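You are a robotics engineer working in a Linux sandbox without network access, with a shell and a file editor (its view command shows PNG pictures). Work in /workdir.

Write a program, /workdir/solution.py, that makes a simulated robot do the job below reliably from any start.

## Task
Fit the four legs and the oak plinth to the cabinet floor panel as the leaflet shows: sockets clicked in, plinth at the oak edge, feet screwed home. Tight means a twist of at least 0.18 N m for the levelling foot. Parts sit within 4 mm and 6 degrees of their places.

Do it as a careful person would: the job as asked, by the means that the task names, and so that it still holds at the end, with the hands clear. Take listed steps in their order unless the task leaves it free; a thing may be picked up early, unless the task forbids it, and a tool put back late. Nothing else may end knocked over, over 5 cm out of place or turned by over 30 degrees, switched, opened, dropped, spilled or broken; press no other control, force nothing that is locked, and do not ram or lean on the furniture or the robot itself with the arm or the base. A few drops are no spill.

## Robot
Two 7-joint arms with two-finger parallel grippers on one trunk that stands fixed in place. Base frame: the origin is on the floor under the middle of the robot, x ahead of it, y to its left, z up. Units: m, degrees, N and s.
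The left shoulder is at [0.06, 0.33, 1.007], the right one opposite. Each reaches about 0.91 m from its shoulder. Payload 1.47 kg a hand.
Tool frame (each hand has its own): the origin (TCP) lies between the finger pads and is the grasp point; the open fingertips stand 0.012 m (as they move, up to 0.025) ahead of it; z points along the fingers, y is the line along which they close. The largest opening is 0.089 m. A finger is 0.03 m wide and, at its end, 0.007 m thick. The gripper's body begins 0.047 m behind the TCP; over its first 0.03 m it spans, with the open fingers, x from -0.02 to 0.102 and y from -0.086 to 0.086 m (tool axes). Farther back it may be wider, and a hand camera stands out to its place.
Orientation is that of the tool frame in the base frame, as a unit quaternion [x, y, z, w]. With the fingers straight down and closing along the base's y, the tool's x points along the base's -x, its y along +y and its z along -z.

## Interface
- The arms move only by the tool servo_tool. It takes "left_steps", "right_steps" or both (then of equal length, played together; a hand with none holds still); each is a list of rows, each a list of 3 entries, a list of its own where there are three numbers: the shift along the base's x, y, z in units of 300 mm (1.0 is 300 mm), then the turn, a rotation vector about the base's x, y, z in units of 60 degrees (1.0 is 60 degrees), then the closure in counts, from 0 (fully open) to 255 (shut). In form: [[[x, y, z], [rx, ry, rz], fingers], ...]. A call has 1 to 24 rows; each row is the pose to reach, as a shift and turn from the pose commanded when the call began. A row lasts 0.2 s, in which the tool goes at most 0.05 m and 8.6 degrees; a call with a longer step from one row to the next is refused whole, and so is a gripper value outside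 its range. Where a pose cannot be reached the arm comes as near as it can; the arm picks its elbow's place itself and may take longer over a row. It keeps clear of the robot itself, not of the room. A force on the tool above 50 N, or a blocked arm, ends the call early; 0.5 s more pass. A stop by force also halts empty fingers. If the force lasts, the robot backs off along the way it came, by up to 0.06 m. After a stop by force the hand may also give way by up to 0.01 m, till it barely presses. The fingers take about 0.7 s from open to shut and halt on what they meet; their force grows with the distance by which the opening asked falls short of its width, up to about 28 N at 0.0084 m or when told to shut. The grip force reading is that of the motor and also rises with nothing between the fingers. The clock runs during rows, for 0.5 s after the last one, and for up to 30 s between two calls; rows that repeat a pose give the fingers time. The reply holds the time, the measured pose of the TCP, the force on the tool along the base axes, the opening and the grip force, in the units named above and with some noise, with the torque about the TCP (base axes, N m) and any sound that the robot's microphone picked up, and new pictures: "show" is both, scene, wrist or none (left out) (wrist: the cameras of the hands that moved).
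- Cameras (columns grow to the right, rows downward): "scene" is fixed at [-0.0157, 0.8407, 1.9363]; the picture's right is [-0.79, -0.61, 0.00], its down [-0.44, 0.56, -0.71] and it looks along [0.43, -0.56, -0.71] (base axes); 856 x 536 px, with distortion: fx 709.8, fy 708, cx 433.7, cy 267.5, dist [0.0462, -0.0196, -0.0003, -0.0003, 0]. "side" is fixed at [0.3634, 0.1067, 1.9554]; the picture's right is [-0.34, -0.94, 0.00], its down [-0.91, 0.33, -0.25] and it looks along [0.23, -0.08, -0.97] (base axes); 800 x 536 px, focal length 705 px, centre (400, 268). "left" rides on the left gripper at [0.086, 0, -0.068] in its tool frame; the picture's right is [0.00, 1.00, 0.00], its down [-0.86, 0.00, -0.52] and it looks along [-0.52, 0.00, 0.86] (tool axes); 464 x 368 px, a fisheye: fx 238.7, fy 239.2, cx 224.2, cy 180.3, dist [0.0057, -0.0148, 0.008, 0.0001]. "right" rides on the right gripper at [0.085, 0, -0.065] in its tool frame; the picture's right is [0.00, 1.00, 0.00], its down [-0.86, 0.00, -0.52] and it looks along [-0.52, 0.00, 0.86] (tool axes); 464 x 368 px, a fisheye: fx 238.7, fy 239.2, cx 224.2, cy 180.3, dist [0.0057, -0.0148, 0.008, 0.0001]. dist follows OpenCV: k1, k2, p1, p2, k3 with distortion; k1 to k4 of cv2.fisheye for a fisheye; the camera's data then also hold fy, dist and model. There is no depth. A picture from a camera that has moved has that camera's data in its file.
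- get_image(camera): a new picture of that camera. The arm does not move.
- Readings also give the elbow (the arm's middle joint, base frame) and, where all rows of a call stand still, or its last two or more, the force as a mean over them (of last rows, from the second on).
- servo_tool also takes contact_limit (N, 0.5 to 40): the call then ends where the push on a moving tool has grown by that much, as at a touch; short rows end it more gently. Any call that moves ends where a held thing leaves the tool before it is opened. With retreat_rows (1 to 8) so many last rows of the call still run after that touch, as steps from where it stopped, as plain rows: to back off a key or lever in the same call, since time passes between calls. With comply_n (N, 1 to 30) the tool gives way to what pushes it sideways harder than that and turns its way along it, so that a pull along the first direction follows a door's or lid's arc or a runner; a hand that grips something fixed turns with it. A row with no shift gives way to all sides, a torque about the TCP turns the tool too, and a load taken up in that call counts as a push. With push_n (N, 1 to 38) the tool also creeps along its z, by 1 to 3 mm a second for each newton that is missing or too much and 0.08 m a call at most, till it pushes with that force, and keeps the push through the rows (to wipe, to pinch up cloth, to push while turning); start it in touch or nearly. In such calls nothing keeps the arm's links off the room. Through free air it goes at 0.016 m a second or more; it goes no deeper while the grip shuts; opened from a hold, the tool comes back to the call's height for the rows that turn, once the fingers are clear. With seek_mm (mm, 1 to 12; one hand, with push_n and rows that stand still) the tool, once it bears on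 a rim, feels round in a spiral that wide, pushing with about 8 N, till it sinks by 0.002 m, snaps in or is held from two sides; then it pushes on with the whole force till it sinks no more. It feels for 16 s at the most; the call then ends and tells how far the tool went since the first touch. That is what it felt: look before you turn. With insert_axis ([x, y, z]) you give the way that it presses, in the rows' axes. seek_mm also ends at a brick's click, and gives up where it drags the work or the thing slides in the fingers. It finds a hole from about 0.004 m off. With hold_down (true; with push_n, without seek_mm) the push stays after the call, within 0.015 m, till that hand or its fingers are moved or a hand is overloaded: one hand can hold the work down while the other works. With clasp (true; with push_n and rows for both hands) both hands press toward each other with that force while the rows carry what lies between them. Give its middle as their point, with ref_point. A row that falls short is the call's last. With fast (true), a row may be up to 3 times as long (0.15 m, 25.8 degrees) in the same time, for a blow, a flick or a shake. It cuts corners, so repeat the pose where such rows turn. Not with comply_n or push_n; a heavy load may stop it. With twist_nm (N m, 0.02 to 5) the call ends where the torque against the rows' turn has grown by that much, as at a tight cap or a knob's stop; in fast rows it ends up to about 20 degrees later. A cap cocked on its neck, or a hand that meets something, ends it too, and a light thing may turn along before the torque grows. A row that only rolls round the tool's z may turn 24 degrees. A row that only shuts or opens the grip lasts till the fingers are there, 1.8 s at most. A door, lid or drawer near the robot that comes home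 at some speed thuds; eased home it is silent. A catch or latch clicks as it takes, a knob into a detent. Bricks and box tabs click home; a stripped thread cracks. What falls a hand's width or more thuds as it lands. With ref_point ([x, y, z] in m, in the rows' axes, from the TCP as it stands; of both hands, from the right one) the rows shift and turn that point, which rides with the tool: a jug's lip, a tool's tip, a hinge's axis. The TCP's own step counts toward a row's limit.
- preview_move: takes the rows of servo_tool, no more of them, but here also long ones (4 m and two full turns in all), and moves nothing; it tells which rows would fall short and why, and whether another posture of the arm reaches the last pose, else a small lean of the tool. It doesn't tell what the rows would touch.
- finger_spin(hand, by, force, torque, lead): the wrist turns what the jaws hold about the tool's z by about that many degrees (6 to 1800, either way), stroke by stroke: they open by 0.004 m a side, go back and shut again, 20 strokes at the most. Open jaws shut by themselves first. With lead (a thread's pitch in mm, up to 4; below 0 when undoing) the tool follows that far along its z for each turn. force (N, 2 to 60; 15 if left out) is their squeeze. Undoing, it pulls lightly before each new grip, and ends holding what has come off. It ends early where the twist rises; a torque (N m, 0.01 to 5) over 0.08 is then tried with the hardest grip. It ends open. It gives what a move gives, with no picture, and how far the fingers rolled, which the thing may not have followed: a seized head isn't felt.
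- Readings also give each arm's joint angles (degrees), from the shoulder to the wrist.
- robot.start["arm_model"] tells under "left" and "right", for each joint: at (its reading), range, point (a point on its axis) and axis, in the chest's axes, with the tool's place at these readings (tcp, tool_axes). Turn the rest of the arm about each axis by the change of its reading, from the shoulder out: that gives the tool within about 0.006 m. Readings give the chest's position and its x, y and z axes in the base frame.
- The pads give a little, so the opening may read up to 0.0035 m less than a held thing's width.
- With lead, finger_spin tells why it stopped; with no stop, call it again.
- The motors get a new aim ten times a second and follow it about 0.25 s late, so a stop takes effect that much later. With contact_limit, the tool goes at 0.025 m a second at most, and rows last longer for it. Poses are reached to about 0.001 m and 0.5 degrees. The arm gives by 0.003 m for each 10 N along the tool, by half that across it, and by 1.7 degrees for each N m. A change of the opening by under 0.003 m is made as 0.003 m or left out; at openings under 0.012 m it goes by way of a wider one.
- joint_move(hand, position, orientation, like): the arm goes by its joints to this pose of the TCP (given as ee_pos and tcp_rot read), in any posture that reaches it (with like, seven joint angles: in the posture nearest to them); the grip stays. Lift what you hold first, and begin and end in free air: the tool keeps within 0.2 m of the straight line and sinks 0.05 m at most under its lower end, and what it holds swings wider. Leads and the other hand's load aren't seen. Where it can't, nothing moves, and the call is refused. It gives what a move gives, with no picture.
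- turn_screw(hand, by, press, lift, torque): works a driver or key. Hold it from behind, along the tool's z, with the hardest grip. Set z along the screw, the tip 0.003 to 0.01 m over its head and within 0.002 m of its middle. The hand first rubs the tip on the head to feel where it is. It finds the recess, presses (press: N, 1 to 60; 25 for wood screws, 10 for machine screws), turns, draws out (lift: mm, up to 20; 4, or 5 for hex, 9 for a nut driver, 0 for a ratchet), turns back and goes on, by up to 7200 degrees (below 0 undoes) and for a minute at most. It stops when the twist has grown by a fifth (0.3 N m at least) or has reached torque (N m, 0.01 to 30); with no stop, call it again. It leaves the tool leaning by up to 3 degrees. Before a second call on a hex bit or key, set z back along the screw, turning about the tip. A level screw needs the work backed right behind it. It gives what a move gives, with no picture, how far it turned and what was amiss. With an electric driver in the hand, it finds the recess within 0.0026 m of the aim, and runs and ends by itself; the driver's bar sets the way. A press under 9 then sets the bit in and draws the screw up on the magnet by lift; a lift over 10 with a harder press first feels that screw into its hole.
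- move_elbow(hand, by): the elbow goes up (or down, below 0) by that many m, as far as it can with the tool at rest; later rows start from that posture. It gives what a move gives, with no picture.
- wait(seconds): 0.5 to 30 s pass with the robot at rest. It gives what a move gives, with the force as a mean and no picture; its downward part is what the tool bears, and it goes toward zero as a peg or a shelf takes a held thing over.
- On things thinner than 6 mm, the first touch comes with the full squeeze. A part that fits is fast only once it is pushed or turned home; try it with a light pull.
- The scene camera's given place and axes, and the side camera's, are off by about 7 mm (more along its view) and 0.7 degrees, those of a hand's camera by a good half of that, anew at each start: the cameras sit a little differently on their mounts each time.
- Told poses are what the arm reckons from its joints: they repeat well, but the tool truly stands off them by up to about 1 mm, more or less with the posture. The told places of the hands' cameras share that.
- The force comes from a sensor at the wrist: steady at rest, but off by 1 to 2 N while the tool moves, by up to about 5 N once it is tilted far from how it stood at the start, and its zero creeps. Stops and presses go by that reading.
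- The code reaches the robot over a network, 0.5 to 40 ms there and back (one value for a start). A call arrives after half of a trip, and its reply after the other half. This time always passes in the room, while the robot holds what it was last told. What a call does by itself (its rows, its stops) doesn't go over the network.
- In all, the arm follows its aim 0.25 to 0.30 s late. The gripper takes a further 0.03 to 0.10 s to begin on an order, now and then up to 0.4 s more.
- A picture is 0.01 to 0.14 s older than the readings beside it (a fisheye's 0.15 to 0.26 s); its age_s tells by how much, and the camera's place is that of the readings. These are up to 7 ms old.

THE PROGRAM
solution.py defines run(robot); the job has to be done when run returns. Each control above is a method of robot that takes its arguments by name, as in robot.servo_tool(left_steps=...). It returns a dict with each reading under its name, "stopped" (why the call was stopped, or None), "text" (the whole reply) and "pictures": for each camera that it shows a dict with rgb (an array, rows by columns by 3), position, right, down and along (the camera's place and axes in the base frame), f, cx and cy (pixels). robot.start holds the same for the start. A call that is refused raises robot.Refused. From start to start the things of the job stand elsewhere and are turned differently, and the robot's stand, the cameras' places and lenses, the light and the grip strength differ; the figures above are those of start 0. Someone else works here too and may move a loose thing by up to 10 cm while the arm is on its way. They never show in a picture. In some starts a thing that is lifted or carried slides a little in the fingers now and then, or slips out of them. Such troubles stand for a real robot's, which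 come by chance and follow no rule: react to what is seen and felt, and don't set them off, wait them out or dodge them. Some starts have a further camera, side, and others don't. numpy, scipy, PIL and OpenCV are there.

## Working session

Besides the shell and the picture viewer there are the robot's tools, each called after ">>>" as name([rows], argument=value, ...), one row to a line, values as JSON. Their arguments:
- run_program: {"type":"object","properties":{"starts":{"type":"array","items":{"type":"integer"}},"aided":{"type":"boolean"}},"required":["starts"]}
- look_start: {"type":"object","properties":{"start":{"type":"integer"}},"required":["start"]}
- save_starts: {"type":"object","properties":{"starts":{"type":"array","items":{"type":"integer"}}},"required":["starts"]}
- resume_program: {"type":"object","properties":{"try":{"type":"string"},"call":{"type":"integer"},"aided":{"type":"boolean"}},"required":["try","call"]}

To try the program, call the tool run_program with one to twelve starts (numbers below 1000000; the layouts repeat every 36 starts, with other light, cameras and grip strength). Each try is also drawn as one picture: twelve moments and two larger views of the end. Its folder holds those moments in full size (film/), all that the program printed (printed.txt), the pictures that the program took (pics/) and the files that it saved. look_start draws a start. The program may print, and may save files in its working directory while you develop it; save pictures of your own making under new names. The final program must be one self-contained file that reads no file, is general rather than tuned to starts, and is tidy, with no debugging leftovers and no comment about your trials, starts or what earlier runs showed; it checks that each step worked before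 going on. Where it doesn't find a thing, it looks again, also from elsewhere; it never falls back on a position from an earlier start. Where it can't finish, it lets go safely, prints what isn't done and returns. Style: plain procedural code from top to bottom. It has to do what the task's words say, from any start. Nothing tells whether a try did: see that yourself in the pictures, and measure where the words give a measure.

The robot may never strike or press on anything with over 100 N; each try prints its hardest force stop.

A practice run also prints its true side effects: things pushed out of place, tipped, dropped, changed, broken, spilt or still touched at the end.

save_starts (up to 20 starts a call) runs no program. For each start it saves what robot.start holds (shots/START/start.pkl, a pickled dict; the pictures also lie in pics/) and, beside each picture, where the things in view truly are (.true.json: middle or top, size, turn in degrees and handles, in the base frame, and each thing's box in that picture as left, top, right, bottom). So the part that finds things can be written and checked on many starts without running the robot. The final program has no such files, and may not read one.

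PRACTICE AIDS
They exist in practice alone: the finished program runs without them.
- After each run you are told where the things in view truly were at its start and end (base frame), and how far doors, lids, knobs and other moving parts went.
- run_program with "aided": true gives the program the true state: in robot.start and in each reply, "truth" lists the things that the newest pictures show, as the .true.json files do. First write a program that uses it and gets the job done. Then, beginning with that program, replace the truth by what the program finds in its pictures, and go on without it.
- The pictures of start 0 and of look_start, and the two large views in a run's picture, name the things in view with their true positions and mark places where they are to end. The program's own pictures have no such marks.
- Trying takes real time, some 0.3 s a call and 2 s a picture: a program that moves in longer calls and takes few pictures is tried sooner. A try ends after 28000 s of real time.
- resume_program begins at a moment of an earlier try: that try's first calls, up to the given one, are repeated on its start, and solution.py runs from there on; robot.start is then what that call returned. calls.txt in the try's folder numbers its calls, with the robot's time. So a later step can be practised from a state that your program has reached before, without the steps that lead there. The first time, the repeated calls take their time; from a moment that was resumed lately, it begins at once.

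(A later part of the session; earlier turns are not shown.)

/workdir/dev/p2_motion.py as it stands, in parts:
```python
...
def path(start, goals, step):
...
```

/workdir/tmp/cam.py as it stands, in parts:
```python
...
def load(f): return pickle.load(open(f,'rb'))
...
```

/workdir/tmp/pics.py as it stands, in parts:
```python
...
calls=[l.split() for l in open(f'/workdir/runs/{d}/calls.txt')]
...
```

```bash
cd /workdir; ls runs/050_start210 runs/050_start210/film; cat runs/050_start210/printed.txt; grep -v "servo_tool$\|wait$\|get_image$" runs/050_start210/calls.txt | head -20; cat tmp/pics.py; python3 - <<'EOF'
import re
for s in (210, 209):
    L=[l.split() for l in open(f'/workdir/runs/050_start{s}/calls.txt')]
    L=[l for l in L if l[0].isdigit()]
    t=[float(l[1]) for l in L]
    print(s, [(L[i][0], round(t[i]-t[i-1],1), L[i][3]) for i in range(1,len(t)) if t[i]-t[i-1]>6.5])
EOF
```

```text
runs/050_start210:
calls.txt
film
film.png
pics
printed.txt
solution.py

runs/050_start210/film:
00_0s.png
01_26s.png
02_52s.png
03_135s.png
04_174s.png
05_223s.png
06_287s.png
07_356s.png
08_441s.png
09_613s.png
10_764s.png
11_938s.png
Foot 1 is tight at 0.50 N m.
Foot 3 is tight at 0.34 N m.
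Foot 2 is tight at 0.37 N m.
Foot 4 is tight at 0.50 N m.
All four legs and the plinth are fitted.
1 3.6 s joint_move
2 7.0 s joint_move
import json,glob,os,sys
d,a,b=sys.argv[1],int(sys.argv[2]),int(sys.argv[3])
calls=[l.split() for l in open(f'/workdir/runs/{d}/calls.txt')]
gi=[c for c in calls if c[3]=='get_image']
fs=sorted((f for f in glob.glob(f'/workdir/runs/{d}/pics/*.json') if not os.path.basename(f).startswith('000')),key=lambda f:int(os.path.basename(f).split('_')[0]))
for c,f in zip(gi,fs):
    if a<=int(c[0])<=b:
        j=json.load(open(f)); print(c[0],c[1],os.path.basename(f),[round(x,3) for x in j['position']])
print(' '.join('%s:%s:%s'%(c[0],c[1],c[3][:5]) for c in calls[a-1:b]))
210 [('35', 21.3, 'servo_tool'), ('48', 31.2, 'servo_tool'), ('128', 17.7, 'servo_tool'), ('336', 6.9, 'servo_tool'), ('337', 7.0, 'servo_tool'), ('338', 6.9, 'servo_tool'), ('339', 7.0, 'servo_tool'), ('340', 6.9, 'servo_tool'), ('349', 7.2, 'servo_tool'), ('350', 7.1, 'servo_tool'), ('351', 7.2, 'servo_tool'), ('352', 6.9, 'servo_tool'), ('353', 7.0, 'servo_tool'), ('365', 7.2, 'servo_tool'), ('366', 7.1, 'servo_tool'), ('367', 7.2, 'servo_tool'), ('368', 7.4, 'servo_tool'), ('369', 7.2, 'servo_tool'), ('378', 7.0, 'servo_tool'), ('379', 6.9, 'servo_tool'), ('380', 7.0, 'servo_tool'), ('381', 6.9, 'servo_tool'), ('382', 7.0, 'servo_tool')]
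209 [('35', 22.6, 'servo_tool'), ('329', 7.0, 'servo_tool'), ('330', 7.0, 'servo_tool'), ('331', 7.0, 'servo_tool'), ('332', 7.0, 'servo_tool'), ('333', 7.0, 'servo_tool'), ('342', 7.2, 'servo_tool'), ('343', 7.0, 'servo_tool'), ('344', 7.1, 'servo_tool'), ('345', 7.2, 'servo_tool'), ('346', 7.1, 'servo_tool'), ('358', 7.2, 'servo_tool'), ('359', 7.2, 'servo_tool'), ('360', 7.2, 'servo_tool'), ('361', 7.4, 'servo_tool'), ('362', 7.0, 'servo_tool'), ('371', 7.0, 'servo_tool'), ('372', 7.0, 'servo_tool'), ('373', 7.0, 'servo_tool'), ('374', 7.1, 'servo_tool'), ('375', 7.0, 'servo_tool')]
```

View /workdir/runs/050_start210/film.png

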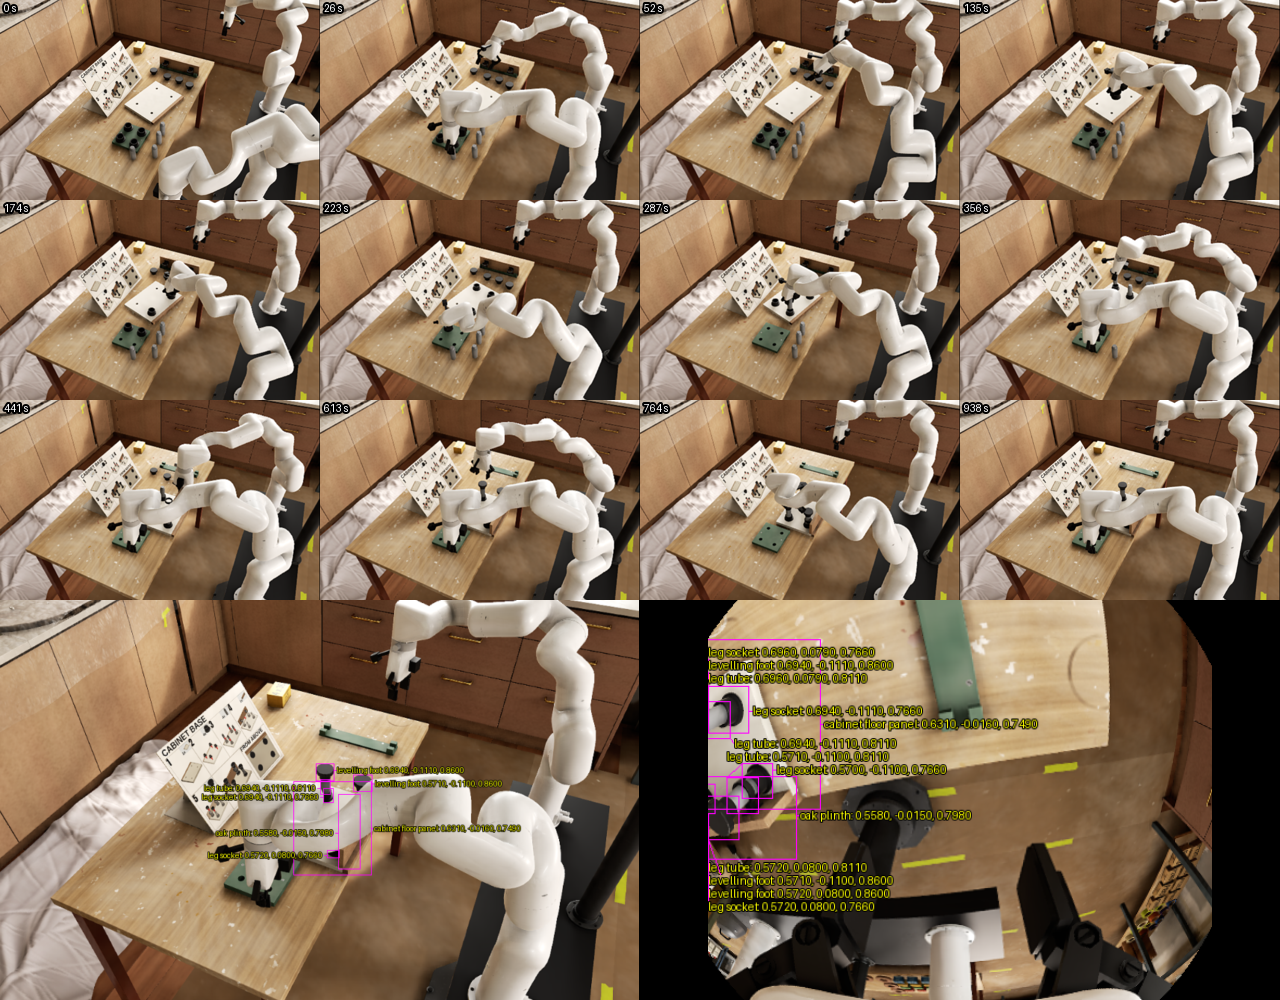

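```bash
cd /workdir && sed -n 40,58p runs/050_start210/calls.txt; cat > solution.py <<'EOF'
def run(robot):
    print("\n".join(l for l in robot.start["text"].split("\n") if not l.startswith(("right", "chest"))))
EOF
```

```text
40 79.2 s get_image
41 81.7 s servo_tool
42 84.5 s servo_tool
43 85.5 s wait
44 85.5 s get_image
45 88.1 s servo_tool
46 89.1 s wait
47 89.1 s get_image
48 120.3 s servo_tool
49 122.9 s servo_tool
50 123.8 s servo_tool
51 124.8 s wait
52 124.8 s get_image
53 126.6 s servo_tool
54 127.7 s wait
55 127.7 s get_image
56 129.2 s servo_tool
57 130.6 s servo_tool
58 133.6 s servo_tool
```

>>> resume_program(try="050_start210", call=48, aided=false)

```text
start 210: the program ran to its end; ended at 120 s after 0 calls; force stops 0; side effects: none; picture: runs/051_start210/film.png
truly, at the start (base frame, m): cabinet floor panel middle [0.733, -0.074, 0.749], turned -105.0 degrees; leg tube middle [0.58, 0.137, 0.787], turned -81.0 degrees; leg tube middle [0.571, 0.204, 0.787], turned -94.0 degrees; leg tube middle [0.652, 0.349, 0.787], turned -86.0 degrees; leg tube middle [0.553, 0.294, 0.787], turned -113.0 degrees; oak plinth middle [0.715, -0.419, 0.788], turned 0.0 degrees; leg socket middle [0.682, 0.283, 0.766], turned -90.0 degrees; levelling foot middle [0.58, -0.298, 0.757], turned -96.0 degrees; leg socket middle [0.682, 0.197, 0.766], turned -90.0 degrees; levelling foot middle [0.664, -0.321, 0.757], turned -79.0 degrees; leg socket middle [0.768, 0.283, 0.766], turned -90.0 degrees; levelling foot middle [0.754, -0.322, 0.757], turned -106.0 degrees; leg socket middle [0.768, 0.197, 0.766], turned -90.0 degrees; levelling foot middle [0.868, -0.34, 0.757], turned -97.0 degrees
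truly, at the end (base frame, m): cabinet floor panel middle [0.733, -0.074, 0.749], turned -105.0 degrees; leg tube middle [0.58, 0.137, 0.787], turned -81.0 degrees; leg tube middle [0.571, 0.204, 0.787], turned -94.0 degrees; leg tube middle [0.652, 0.349, 0.787], turned -86.0 degrees; leg tube middle [0.553, 0.294, 0.787], turned -113.0 degrees; oak plinth middle [0.715, -0.419, 0.788], turned 0.0 degrees; leg socket middle [0.682, 0.283, 0.766], turned -90.0 degrees; levelling foot middle [0.58, -0.298, 0.757], turned -96.0 degrees; leg socket middle [0.682, 0.197, 0.766], turned -90.0 degrees; levelling foot middle [0.664, -0.321, 0.757], turned -79.0 degrees; leg socket middle [0.768, 0.283, 0.766], turned -90.0 degrees; levelling foot middle [0.754, -0.322, 0.757], turned -106.0 degrees; leg socket middle [0.768, 0.197, 0.766], turned -90.0 degrees; levelling foot middle [0.868, -0.34, 0.757], turned -97.0 degrees
time: 120.3
left_ee_pos: [0.5793, 0.4295, 1.007]
left_tcp_rot: [0.996, 0.094, 0.001, 0.001]
left_wrist_force: [0.3, -0.1, -0.1]
left_mean force: [0.22, -0.11, -0.14]
left_ft_torque: [0.04, 0.04, 0.01]
left_grip_width: 0.0887
left_grip_force: 0.1
left_joint angles: [31.6, 14.2, -47.8, 97.9, 11.1, 72.7, -7.8]
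left_elbow: [0.1709, 0.3079, 1.2821]
```

```bash
cd /workdir && cp tmp/solution_v5.py solution.py && cmp solution.py runs/050_start210/solution.py && echo restored
```

```text
restored
```

```bash
cd /workdir && sed -n 116,140p runs/050_start210/calls.txt | tr '\n' ';'; cat > solution.py <<'EOF'
def run(robot):
    print("\n".join(l for l in robot.start["text"].split("\n") if not l.startswith(("chest",))))
EOF
```

```text
116 224.5 s servo_tool;117 225.5 s wait;118 225.5 s get_image;119 227.3 s servo_tool;120 228.8 s servo_tool;121 231.5 s servo_tool;122 232.5 s wait;123 232.5 s get_image;124 235.6 s servo_tool;125 237.3 s servo_tool;126 238.4 s servo_tool;127 239.7 s servo_tool;128 257.4 s servo_tool;129 259.4 s servo_tool;130 260.7 s servo_tool;131 262.1 s servo_tool;132 263.4 s servo_tool;133 264.1 s servo_tool;134 269.2 s servo_tool;135 270.0 s servo_tool;136 271.0 s wait;137 271.0 s get_image;138 274.1 s servo_tool;139 275.1 s wait;140 275.2 s get_image;
```

>>> resume_program(try="050_start210", call=128, aided=false)

```text
start 210: the program ran to its end; ended at 257 s after 0 calls; force stops 1, the hardest at 50 N; side effects: pl socket3 is still touched; picture: runs/052_start210/film.png
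truly, at the start (base frame, m): cabinet floor panel middle [0.733, -0.074, 0.749], turned -105.0 degrees; leg tube middle [0.58, 0.137, 0.787], turned -81.0 degrees; leg tube middle [0.571, 0.204, 0.787], turned -94.0 degrees; leg tube middle [0.652, 0.349, 0.787], turned -86.0 degrees; leg tube middle [0.553, 0.294, 0.787], turned -113.0 degrees; oak plinth middle [0.715, -0.419, 0.788], turned 0.0 degrees; leg socket middle [0.682, 0.283, 0.766], turned -90.0 degrees; levelling foot middle [0.58, -0.298, 0.757], turned -96.0 degrees; leg socket middle [0.682, 0.197, 0.766], turned -90.0 degrees; levelling foot middle [0.664, -0.321, 0.757], turned -79.0 degrees; leg socket middle [0.768, 0.283, 0.766], turned -90.0 degrees; levelling foot middle [0.754, -0.322, 0.757], turned -106.0 degrees; leg socket middle [0.768, 0.197, 0.766], turned -90.0 degrees; levelling foot middle [0.868, -0.34, 0.757], turned -97.0 degrees
truly, at the end (base frame, m): cabinet floor panel middle [0.74, -0.07, 0.749], turned -106.0 degrees; leg tube middle [0.58, 0.137, 0.787], turned -81.0 degrees; leg tube middle [0.571, 0.204, 0.787], turned -94.0 degrees; leg tube middle [0.652, 0.349, 0.787], turned -86.0 degrees; leg tube middle [0.553, 0.294, 0.787], turned -113.0 degrees; oak plinth middle [0.715, -0.419, 0.788], turned 0.0 degrees; leg socket middle [0.656, -0.145, 0.766], turned -98.0 degrees; levelling foot middle [0.58, -0.298, 0.757], turned -96.0 degrees; leg socket middle [0.776, -0.179, 0.766], turned -139.0 degrees; levelling foot middle [0.664, -0.321, 0.757], turned -79.0 degrees; leg socket middle [0.708, 0.038, 0.766], turned -114.0 degrees; levelling foot middle [0.754, -0.322, 0.757], turned -106.0 degrees; leg socket middle [0.828, 0.004, 0.767], turned -62.0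 degrees; levelling foot middle [0.868, -0.34, 0.757], turned -97.0 degrees; leaflet middle [1.022, -0.05, 0.873], turned -92.0 degrees
time: 257.4
left_ee_pos: [0.8271, 0.0046, 0.7959]
left_tcp_rot: [0.922, -0.191, 0.331, 0.066]
left_wrist_force: [-3.7, 4.8, 8.4]
left_mean force: [-0.37, -0.32, 7.7]
left_ft_torque: [0.01, 0.21, -0.01]
left_grip_width: 0.0415
left_grip_force: 28.0
left_joint angles: [33.7, 70.4, -18.8, 54.0, 34.5, 19.6, -18.8]
left_elbow: [0.3129, 0.1819, 1.0581]
right_ee_pos: [0.58, -0.4296, 1.0065]
right_tcp_rot: [0.996, -0.094, 0.0, 0.001]
right_wrist_force: [0.0, 0.2, 0.1]
right_mean force: [-0.14, 0.19, 0.22]
right_ft_torque: [-0.03, 0.01, 0.01]
right_grip_width: 0.0609
right_grip_force: 0.0
right_joint angles: [17.7, 11.9, -31.7, 97.7, 6.4, 72.2, -4.6]
right_elbow: [0.168, -0.3239, 1.2841]
left joints allow a turn about the tool's z of: [190.0, -200.0]
the left tool went since the first touch: [0.0065, 0.0042, -0.0001]
stops so far: 1, the hardest at 50 N
```

```bash
cd /workdir && cp tmp/solution_v5.py solution.py && cmp solution.py runs/050_start210/solution.py && echo restored
```

```text
restored
```

```bash
cd /workdir && cat > solution.py <<'EOF'
def run(robot):
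    print("\n".join(l for l in robot.start["text"].split("\n") if not l.startswith(("chest", "right"))))
EOF
```

```text
(no output)
```

>>> resume_program(try="050_start210", call=127, aided=false)

```text
start 210: the program ran to its end; ended at 240 s after 0 calls; force stops 1, the hardest at 50 N; side effects: pl socket3 is still touched; picture: runs/053_start210/film.png
truly, at the start (base frame, m): cabinet floor panel middle [0.733, -0.074, 0.749], turned -105.0 degrees; leg tube middle [0.58, 0.137, 0.787], turned -81.0 degrees; leg tube middle [0.571, 0.204, 0.787], turned -94.0 degrees; leg tube middle [0.652, 0.349, 0.787], turned -86.0 degrees; leg tube middle [0.553, 0.294, 0.787], turned -113.0 degrees; oak plinth middle [0.715, -0.419, 0.788], turned 0.0 degrees; leg socket middle [0.682, 0.283, 0.766], turned -90.0 degrees; levelling foot middle [0.58, -0.298, 0.757], turned -96.0 degrees; leg socket middle [0.682, 0.197, 0.766], turned -90.0 degrees; levelling foot middle [0.664, -0.321, 0.757], turned -79.0 degrees; leg socket middle [0.768, 0.283, 0.766], turned -90.0 degrees; levelling foot middle [0.754, -0.322, 0.757], turned -106.0 degrees; leg socket middle [0.768, 0.197, 0.766], turned -90.0 degrees; levelling foot middle [0.868, -0.34, 0.757], turned -97.0 degrees
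truly, at the end (base frame, m): cabinet floor panel middle [0.734, -0.074, 0.749], turned -105.0 degrees; leg tube middle [0.58, 0.137, 0.787], turned -81.0 degrees; leg tube middle [0.571, 0.204, 0.787], turned -94.0 degrees; leg tube middle [0.652, 0.349, 0.787], turned -86.0 degrees; leg tube middle [0.553, 0.294, 0.787], turned -113.0 degrees; oak plinth middle [0.715, -0.419, 0.788], turned 0.0 degrees; leg socket middle [0.651, -0.15, 0.766], turned -98.0 degrees; levelling foot middle [0.58, -0.298, 0.757], turned -96.0 degrees; leg socket middle [0.77, -0.183, 0.766], turned -139.0 degrees; levelling foot middle [0.664, -0.321, 0.757], turned -79.0 degrees; leg socket middle [0.701, 0.033, 0.766], turned -113.0 degrees; levelling foot middle [0.754, -0.322, 0.757], turned -106.0 degrees; leg socket middle [0.821, -0.001, 0.777], turned -62.0 degrees; levelling foot middle [0.868, -0.34, 0.757], turned -97.0 degrees; leaflet middle [1.022, -0.05, 0.873], turned -92.0 degrees
time: 239.7
left_ee_pos: [0.8209, -0.0006, 0.8055]
left_tcp_rot: [0.922, -0.192, 0.329, 0.067]
left_wrist_force: [0.4, -0.6, 0.0]
left_ft_torque: [0.05, 0.08, 0.03]
left_grip_width: 0.0415
left_grip_force: 27.9
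left_joint angles: [35.6, 68.4, -20.6, 56.4, 37.0, 20.2, -19.8]
left_elbow: [0.3072, 0.1759, 1.0691]
left joints allow a turn about the tool's z of: [200.0, -200.0]
stops so far: 1, the hardest at 50 N
stopped in row 2 (left hand): the force on the tool changed by as much as was asked; the commanded pose now lies on the row's line, as far along as the tool got
```

```bash
cd /workdir && cp tmp/solution_v5.py solution.py && cmp solution.py runs/050_start210/solution.py && echo restored
```

```text
restored
```

```bash
cd /workdir && python3 - <<'EOF'
L=[l.split() for l in open('/workdir/runs/050_start210/calls.txt')]
L=[l for l in L if l[0].isdigit()]
t=[float(l[1]) for l in L]
print(' '.join('%s:%.1f%s'%(L[i][0], t[i]-t[i-1], '' if L[i][3]=='servo_tool' else L[i][3][0].upper()) for i in range(47,135)))
EOF
cat > solution.py <<'EOF'
def run(robot):
    print("\n".join(l for l in robot.start["text"].split("\n") if not l.startswith(("chest", "right"))))
EOF
```

```text
48:31.2 49:2.6 50:0.9 51:1.0W 52:0.0G 53:1.8 54:1.1W 55:0.0G 56:1.5 57:1.4 58:3.0 59:1.0W 60:0.0G 61:2.6 62:1.0 63:0.9 64:1.9 65:1.0 66:1.1 67:2.3 68:1.3 69:1.2 70:1.3 71:4.3 72:1.0 73:1.0W 74:0.0G 75:1.8 76:1.0W 77:0.1G 78:1.5 79:1.4 80:3.8 81:1.0W 82:0.0G 83:2.8 84:2.1 85:2.0 86:1.3 87:1.4 88:1.3 89:0.7 90:4.9 91:5.1 92:1.7 93:1.0W 94:0.1G 95:1.7 96:1.1W 97:0.0G 98:1.5 99:1.4 100:3.3 101:1.1W 102:0.0G 103:3.0 104:1.9 105:1.0 106:2.0 107:1.3 108:1.4 109:1.4 110:0.7 111:3.3 112:4.0 113:1.1 114:1.0W 115:0.0G 116:1.8 117:1.0W 118:0.0G 119:1.8 120:1.5 121:2.7 122:1.0W 123:0.0G 124:3.1 125:1.7 126:1.1 127:1.3 128:17.7 129:2.0 130:1.3 131:1.4 132:1.3 133:0.7 134:5.1 135:0.8
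```

>>> resume_program(try="050_start210", call=124, aided=false)

```text
start 210: the program ran to its end; ended at 236 s after 0 calls; force stops 1, the hardest at 50 N; side effects: pl socket3 is still touched; picture: runs/054_start210/film.png
truly, at the start (base frame, m): cabinet floor panel middle [0.733, -0.074, 0.749], turned -105.0 degrees; leg tube middle [0.58, 0.137, 0.787], turned -81.0 degrees; leg tube middle [0.571, 0.204, 0.787], turned -94.0 degrees; leg tube middle [0.652, 0.349, 0.787], turned -86.0 degrees; leg tube middle [0.553, 0.294, 0.787], turned -113.0 degrees; oak plinth middle [0.715, -0.419, 0.788], turned 0.0 degrees; leg socket middle [0.682, 0.283, 0.766], turned -90.0 degrees; levelling foot middle [0.58, -0.298, 0.757], turned -96.0 degrees; leg socket middle [0.682, 0.197, 0.766], turned -90.0 degrees; levelling foot middle [0.664, -0.321, 0.757], turned -79.0 degrees; leg socket middle [0.768, 0.283, 0.766], turned -90.0 degrees; levelling foot middle [0.754, -0.322, 0.757], turned -106.0 degrees; leg socket middle [0.768, 0.197, 0.766], turned -90.0 degrees; levelling foot middle [0.868, -0.34, 0.757], turned -97.0 degrees
truly, at the end (base frame, m): cabinet floor panel middle [0.733, -0.074, 0.749], turned -105.0 degrees; leg tube middle [0.58, 0.137, 0.787], turned -81.0 degrees; leg tube middle [0.571, 0.204, 0.787], turned -94.0 degrees; leg tube middle [0.652, 0.349, 0.787], turned -86.0 degrees; leg tube middle [0.553, 0.294, 0.787], turned -113.0 degrees; oak plinth middle [0.715, -0.419, 0.788], turned 0.0 degrees; leg socket middle [0.65, -0.15, 0.766], turned -98.0 degrees; levelling foot middle [0.58, -0.298, 0.757], turned -96.0 degrees; leg socket middle [0.77, -0.183, 0.766], turned -139.0 degrees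; levelling foot middle [0.664, -0.321, 0.757], turned -79.0 degrees; leg socket middle [0.7, 0.033, 0.766], turned -113.0 degrees; levelling foot middle [0.754, -0.322, 0.757], turned -106.0 degrees; leg socket middle [0.821, 0.0, 0.798], turned -62.0 degrees; levelling foot middle [0.868, -0.34, 0.757], turned -97.0 degrees; leaflet middle [1.022, -0.05, 0.873], turned -92.0 degrees
time: 235.6
left_ee_pos: [0.821, 0.0006, 0.8264]
left_tcp_rot: [0.924, -0.192, 0.324, 0.067]
left_wrist_force: [0.7, -0.3, 0.4]
left_ft_torque: [0.04, 0.14, 0.01]
left_grip_width: 0.0415
left_grip_force: 27.9
left_joint angles: [36.1, 66.2, -22.1, 57.0, 37.3, 22.8, -19.7]
left_elbow: [0.3042, 0.1759, 1.0811]
left joints allow a turn about the tool's z of: [190.0, -200.0]
stops so far: 1, the hardest at 50 N
```

```bash
cd /workdir && cp tmp/solution_v5.py solution.py && cmp solution.py runs/050_start210/solution.py && echo restored
```

```text
restored
```

```bash
cd /workdir && cat > solution.py <<'EOF'
def run(robot):
    print("\n".join(l for l in robot.start["text"].split("\n") if not l.startswith(("chest", "right"))))
EOF
```

```text
(no output)
```

>>> resume_program(try="050_start210", call=67, aided=false)

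```text
start 210: the program ran to its end; ended at 145 s after 0 calls; force stops 1, the hardest at 50 N; side effects: pl socket2 is still touched; picture: runs/055_start210/film.png
truly, at the start (base frame, m): cabinet floor panel middle [0.733, -0.074, 0.749], turned -105.0 degrees; leg tube middle [0.58, 0.137, 0.787], turned -81.0 degrees; leg tube middle [0.571, 0.204, 0.787], turned -94.0 degrees; leg tube middle [0.652, 0.349, 0.787], turned -86.0 degrees; leg tube middle [0.553, 0.294, 0.787], turned -113.0 degrees; oak plinth middle [0.715, -0.419, 0.788], turned 0.0 degrees; leg socket middle [0.682, 0.283, 0.766], turned -90.0 degrees; levelling foot middle [0.58, -0.298, 0.757], turned -96.0 degrees; leg socket middle [0.682, 0.197, 0.766], turned -90.0 degrees; levelling foot middle [0.664, -0.321, 0.757], turned -79.0 degrees; leg socket middle [0.768, 0.283, 0.766], turned -90.0 degrees; levelling foot middle [0.754, -0.322, 0.757], turned -106.0 degrees; leg socket middle [0.768, 0.197, 0.766], turned -90.0 degrees; levelling foot middle [0.868, -0.34, 0.757], turned -97.0 degrees
truly, at the end (base frame, m): cabinet floor panel middle [0.732, -0.074, 0.749], turned -105.0 degrees; leg tube middle [0.58, 0.137, 0.787], turned -81.0 degrees; leg tube middle [0.571, 0.204, 0.787], turned -94.0 degrees; leg tube middle [0.652, 0.349, 0.787], turned -86.0 degrees; leg tube middle [0.553, 0.294, 0.787], turned -113.0 degrees; oak plinth middle [0.715, -0.419, 0.788], turned 0.0 degrees; leg socket middle [0.682, 0.283, 0.766], turned -90.0 degrees; levelling foot middle [0.58, -0.298, 0.757], turned -96.0 degrees; leg socket middle [0.682, 0.197, 0.766], turned -90.0 degrees; levelling foot middle [0.664, -0.321, 0.757], turned -79.0 degrees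; leg socket middle [0.7, 0.033, 0.766], turned -113.0 degrees; levelling foot middle [0.754, -0.322, 0.757], turned -106.0 degrees; leg socket middle [0.768, 0.197, 0.766], turned -90.0 degrees; levelling foot middle [0.868, -0.34, 0.757], turned -97.0 degrees; leaflet middle [1.022, -0.05, 0.873], turned -92.0 degrees
time: 145.4
left_ee_pos: [0.7006, 0.0339, 0.7914]
left_tcp_rot: [0.967, -0.21, 0.141, 0.032]
left_wrist_force: [-0.9, -0.3, -0.4]
left_mean force: [-5.77, 2.74, 22.72]
left_ft_torque: [-0.02, 0.09, 0.04]
left_grip_width: 0.0409
left_grip_force: 27.5
left_joint angles: [41.1, 49.7, -21.6, 81.9, 26.3, 36.1, -14.8]
left_elbow: [0.2649, 0.1769, 1.1591]
left joints allow a turn about the tool's z of: [200.0, -200.0]
heard: snap
stops so far: 1, the hardest at 50 N
stopped in row 7 (left hand): the force on the tool passed its limit at 50 N (the readings are from after the stop); the commanded pose is now the measured one
```

```bash
cd /workdir && cp tmp/solution_v5.py solution.py && cmp solution.py runs/050_start210/solution.py && echo restored
```

```text
restored
```

```bash
cd /workdir && cmp solution.py runs/050_start229/solution.py && echo "same as last run_program"; grep -nE "open\(|pickle|DEV|truth|import " solution.py; grep -n "#" solution.py | cut -c1-150; python3 - <<'EOF'
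import glob, os, collections, hashlib
runs = collections.OrderedDict()
for d in sorted(glob.glob('/workdir/runs/*_start*')):
    n, s = os.path.basename(d).split('_start')
    src = open(d + '/solution.py').read() if os.path.exists(d + '/solution.py') else ''
    p = open(d + '/printed.txt').read() if os.path.exists(d + '/printed.txt') else ''
    first = open(d + '/calls.txt').readline().strip() if os.path.exists(d + '/calls.txt') else ''
    pk = sorted(glob.glob(d + '/**/v_*.pkl', recursive=True))
    aided = None
    if pk:
        import pickle
        aided = bool(pickle.load(open(pk[0], 'rb'))['truth'])
    runs.setdefault(n, []).append((s, 'DEV' in src, aided, 'All four legs' in p))
for n, r in runs.items():
    print(n, len(r), 'dev' if r[0][1] else 'tidy', 'aided=%s' % r[0][2], 'done', sum(x[3] for x in r), 'not:', [x[0] for x in r if not x[3]][:6])
EOF
```

```text
same as last run_program
2:from itertools import permutations, product
4:import cv2
5:import numpy as np
6:from scipy import ndimage
7:from scipy.optimize import least_squares
8:from scipy.spatial import ConvexHull
9:from scipy.spatial.transform import Rotation
16:# The parts, in metres. Round ones are stacks of (radius, bottom, top) along their own axis.
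28:SLIDE_HEIGHT = {"socket": 0.035, "tube": 0.064, "foot": 0.116}  # where a leg is held to slide the panel
31:PLAY = 0.020  # the fingers open this much wider than what they take
32:ENOUGH_TWIST = 0.33  # N m, well over what counts as tight
37:# Where the hands look from, round by round: how far ahead and aside of the shoulder, how far swung and how far tilted.
41:# The panel's frame: origin on its top face, x away from the oak edge.
47:WORK_PLACE = np.array([0.63, -0.015])  # with the panel here, both hands reach every leg
49:# The plinth's frame: origin in the middle of the board's lower edge, x towards the rings.
55:# For parts that have fallen: how they look and rest, and how they are pinched to be stood up
56:# (the point, the width there, and how far short of it the TCP may stay).
59:CONVINCING = {"socket": 0.70, "tube": 0.58, "foot": 0.73, "plinth": 0.70}  # agreement with the pictures
78:# ---------------------------------------------------------------- geometry
274:# ---------------------------------------------------------------- moving
438:# ---------------------------------------------------------------- reading pictures
742:# ---------------------------------------------------------------- reading pictures of parts that lie anyhow
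902:# ---------------------------------------------------------------- looking
1083:# ---------------------------------------------------------------- what stands where
1134:# ---------------------------------------------------------------- planning
1283:# ---------------------------------------------------------------- handling
1355:        if kind == "foot":  # its thread may have caught, so that it would pull the tube out with it
1409:# ---------------------------------------------------------------- the steps
003 1 tidy aided=True done 0 not: ['0']
004 1 tidy aided=True done 0 not: ['0']
005 1 tidy aided=True done 0 not: ['0']
006 1 tidy aided=True done 0 not: ['0']
007 1 tidy aided=True done 0 not: ['0']
008 1 tidy aided=None done 0 not: ['0']
009 1 tidy aided=False done 0 not: ['0']
010 1 dev aided=True done 0 not: ['0']
011 1 dev aided=True done 0 not: ['0']
012 8 dev aided=True done 0 not: ['1', '2', '3', '4', '5', '6']
013 4 dev aided=True done 0 not: ['1', '14', '2', '3']
014 4 dev aided=True done 0 not: ['11', '17', '5', '8']
015 4 dev aided=True done 0 not: ['11', '17', '5', '8']
016 8 dev aided=True done 0 not: ['103', '39', '45', '54', '60', '65']
017 4 dev aided=True done 3 not: ['8']
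018 8 dev aided=True done 7 not: ['104']
019 1 dev aided=None done 0 not: ['104']
020 1 dev aided=None done 0 not: ['104']
021 1 dev aided=None done 0 not: ['104']
022 12 dev aided=True done 0 not: ['100', '104', '107', '110', '111', '112']
023 12 dev aided=True done 0 not: ['1', '103', '117', '2', '3', '4']
024 8 dev aided=True done 0 not: ['121', '122', '123', '124', '125', '126']
025 8 dev aided=True done 8 not: []
026 8 dev aided=True done 0 not: ['129', '130', '131', '132', '133', '134']
027 4 dev aided=True done 2 not: ['135', '139']
028 3 dev aided=True done 0 not: ['135', '138', '139']
029 10 tidy aided=None done 10 not: []
030 12 tidy aided=None done 11 not: ['157']
031 12 tidy aided=None done 12 not: []
032 1 tidy aided=None done 0 not: ['141']
033 12 tidy aided=None done 11 not: ['123456']
034 1 dev aided=None done 0 not: ['123456']
035 1 dev aided=True done 0 not: ['123456']
036 1 tidy aided=None done 0 not: ['123456']
037 1 dev aided=None done 0 not: ['123456']
038 1 dev aided=True done 0 not: ['123456']
039 1 dev aided=True done 0 not: ['123456']
040 1 dev aided=None done 0 not: ['123456']
041 12 tidy aided=None done 11 not: ['187']
042 1 dev aided=None done 0 not: ['188']
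043 1 dev aided=None done 0 not: ['188']
044 12 tidy aided=None done 12 not: []
045 1 dev aided=None done 0 not: ['192']
046 1 dev aided=None done 0 not: ['192']
047 1 dev aided=True done 1 not: []
048 1 dev aided=True done 1 not: []
049 1 dev aided=True done 1 not: []
050 12 tidy aided=None done 12 not: []
051 1 tidy aided=None done 0 not: ['210']
052 1 tidy aided=None done 0 not: ['210']
053 1 tidy aided=None done 0 not: ['210']
054 1 tidy aided=None done 0 not: ['210']
055 1 tidy aided=None done 0 not: ['210']
```

```bash
cd /workdir && wc -l runs/009_start0/solution.py runs/009_start0/calls.txt; tail -25 runs/009_start0/solution.py; tail -5 runs/009_start0/printed.txt | cut -c1-200; wc -l runs/008_start0/calls.txt; head -3 runs/008_start0/calls.txt runs/009_start0/calls.txt
```

```text
  89 runs/009_start0/solution.py
  84 runs/009_start0/calls.txt
 173 total
    R=pose(h)[1]
    print('B az%.0f z%.4f'%(np.degrees(np.arctan2(R[1,0],R[0,0])),r[h+'_ee_pos'][2]),'F',r[h+'_wrist_force'],'Tz',r[h+'_ft_torque'][2],o,r['stopped'] or '')
def run(robot):
    S['robot']=robot; S['last']=robot.start
    jmove('left',[0.55,0.30,1.02],toolR(0,0),[0,10,0,90,0,80,0])
    jmove('right',[0.55,-0.30,1.02],toolR(0,0),[0,10,0,90,0,80,0])
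    A=np.array([0.60,0.03,0.10])
    def prev(h,path,g):
        p0,R0=pose(h); rows=[[list((p-p0)/0.3),list(Rot.from_matrix(R@R0.T).as_rotvec(degrees=True)/60),g] for p,R in path]
        return robot.preview_move(**{h+'_steps':rows})
    first=True
    for az,tl in((-120,85),(-70,85)):
        R=toolR(az,tl)
        move('left',A+[0,0.1,0.86],toolR(-60,60),g=170)
        move('left',A+[0,0,0.825]-0.012*R[:,2],R,hold=1); print(S['last']['left_joint angles'],S['last']['left_elbow'])
        snap('side',f'h{az}'); snap('scene',f'c{az}')
        for tt,azs in((0,range(-135,181,45)),(25,(0,20,40,60))):
            for a in azs:
                Rt=toolR(a,tt)
                move('right',A+[0,-0.03,1.03],toolR(a*0.5,tt),g=70,tag='x')
                move('right',A+[0,-0.03,1.03],Rt,g=70,tag='x')
                r=prev('right',[(A+[0,0,z],Rt) for z in(1.0,0.95,0.92,0.90,0.885,0.875)],70)
                if first: print({k:v for k,v in r.items()}); first=False
                print('P',az,tt,a,r['text'][:260].replace('\n',' / '))
        move('right',[0.55,-0.30,1.05],toolR(0,0))
P -70 25 40 every row is in reach
x right t=70.3 [0.5999 0.0001 1.1292] F [-0.4  0.  -0.2] T [ 0.   -0.07 -0.03] w 0.0648 0.0  
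x right t=71.6 [ 0.6001 -0.0001  1.1311] F [-0.8 -0.2 -0.1] T [ 0.03 -0.11 -0.05] w 0.0648 0.1  
P -70 25 60 every row is in reach
 right t=73.9 [ 0.5492 -0.3     1.0492] F [-0.4  0.2  0.1] T [-0.05 -0.05 -0.01] w 0.0648 0.0  
384 runs/008_start0/calls.txt
==> runs/008_start0/calls.txt <==
1 3.2 s joint_move
2 6.8 s joint_move
3 8.8 s servo_tool

==> runs/009_start0/calls.txt <==
1 3.2 s joint_move
2 6.8 s joint_move
3 9.7 s servo_tool
```

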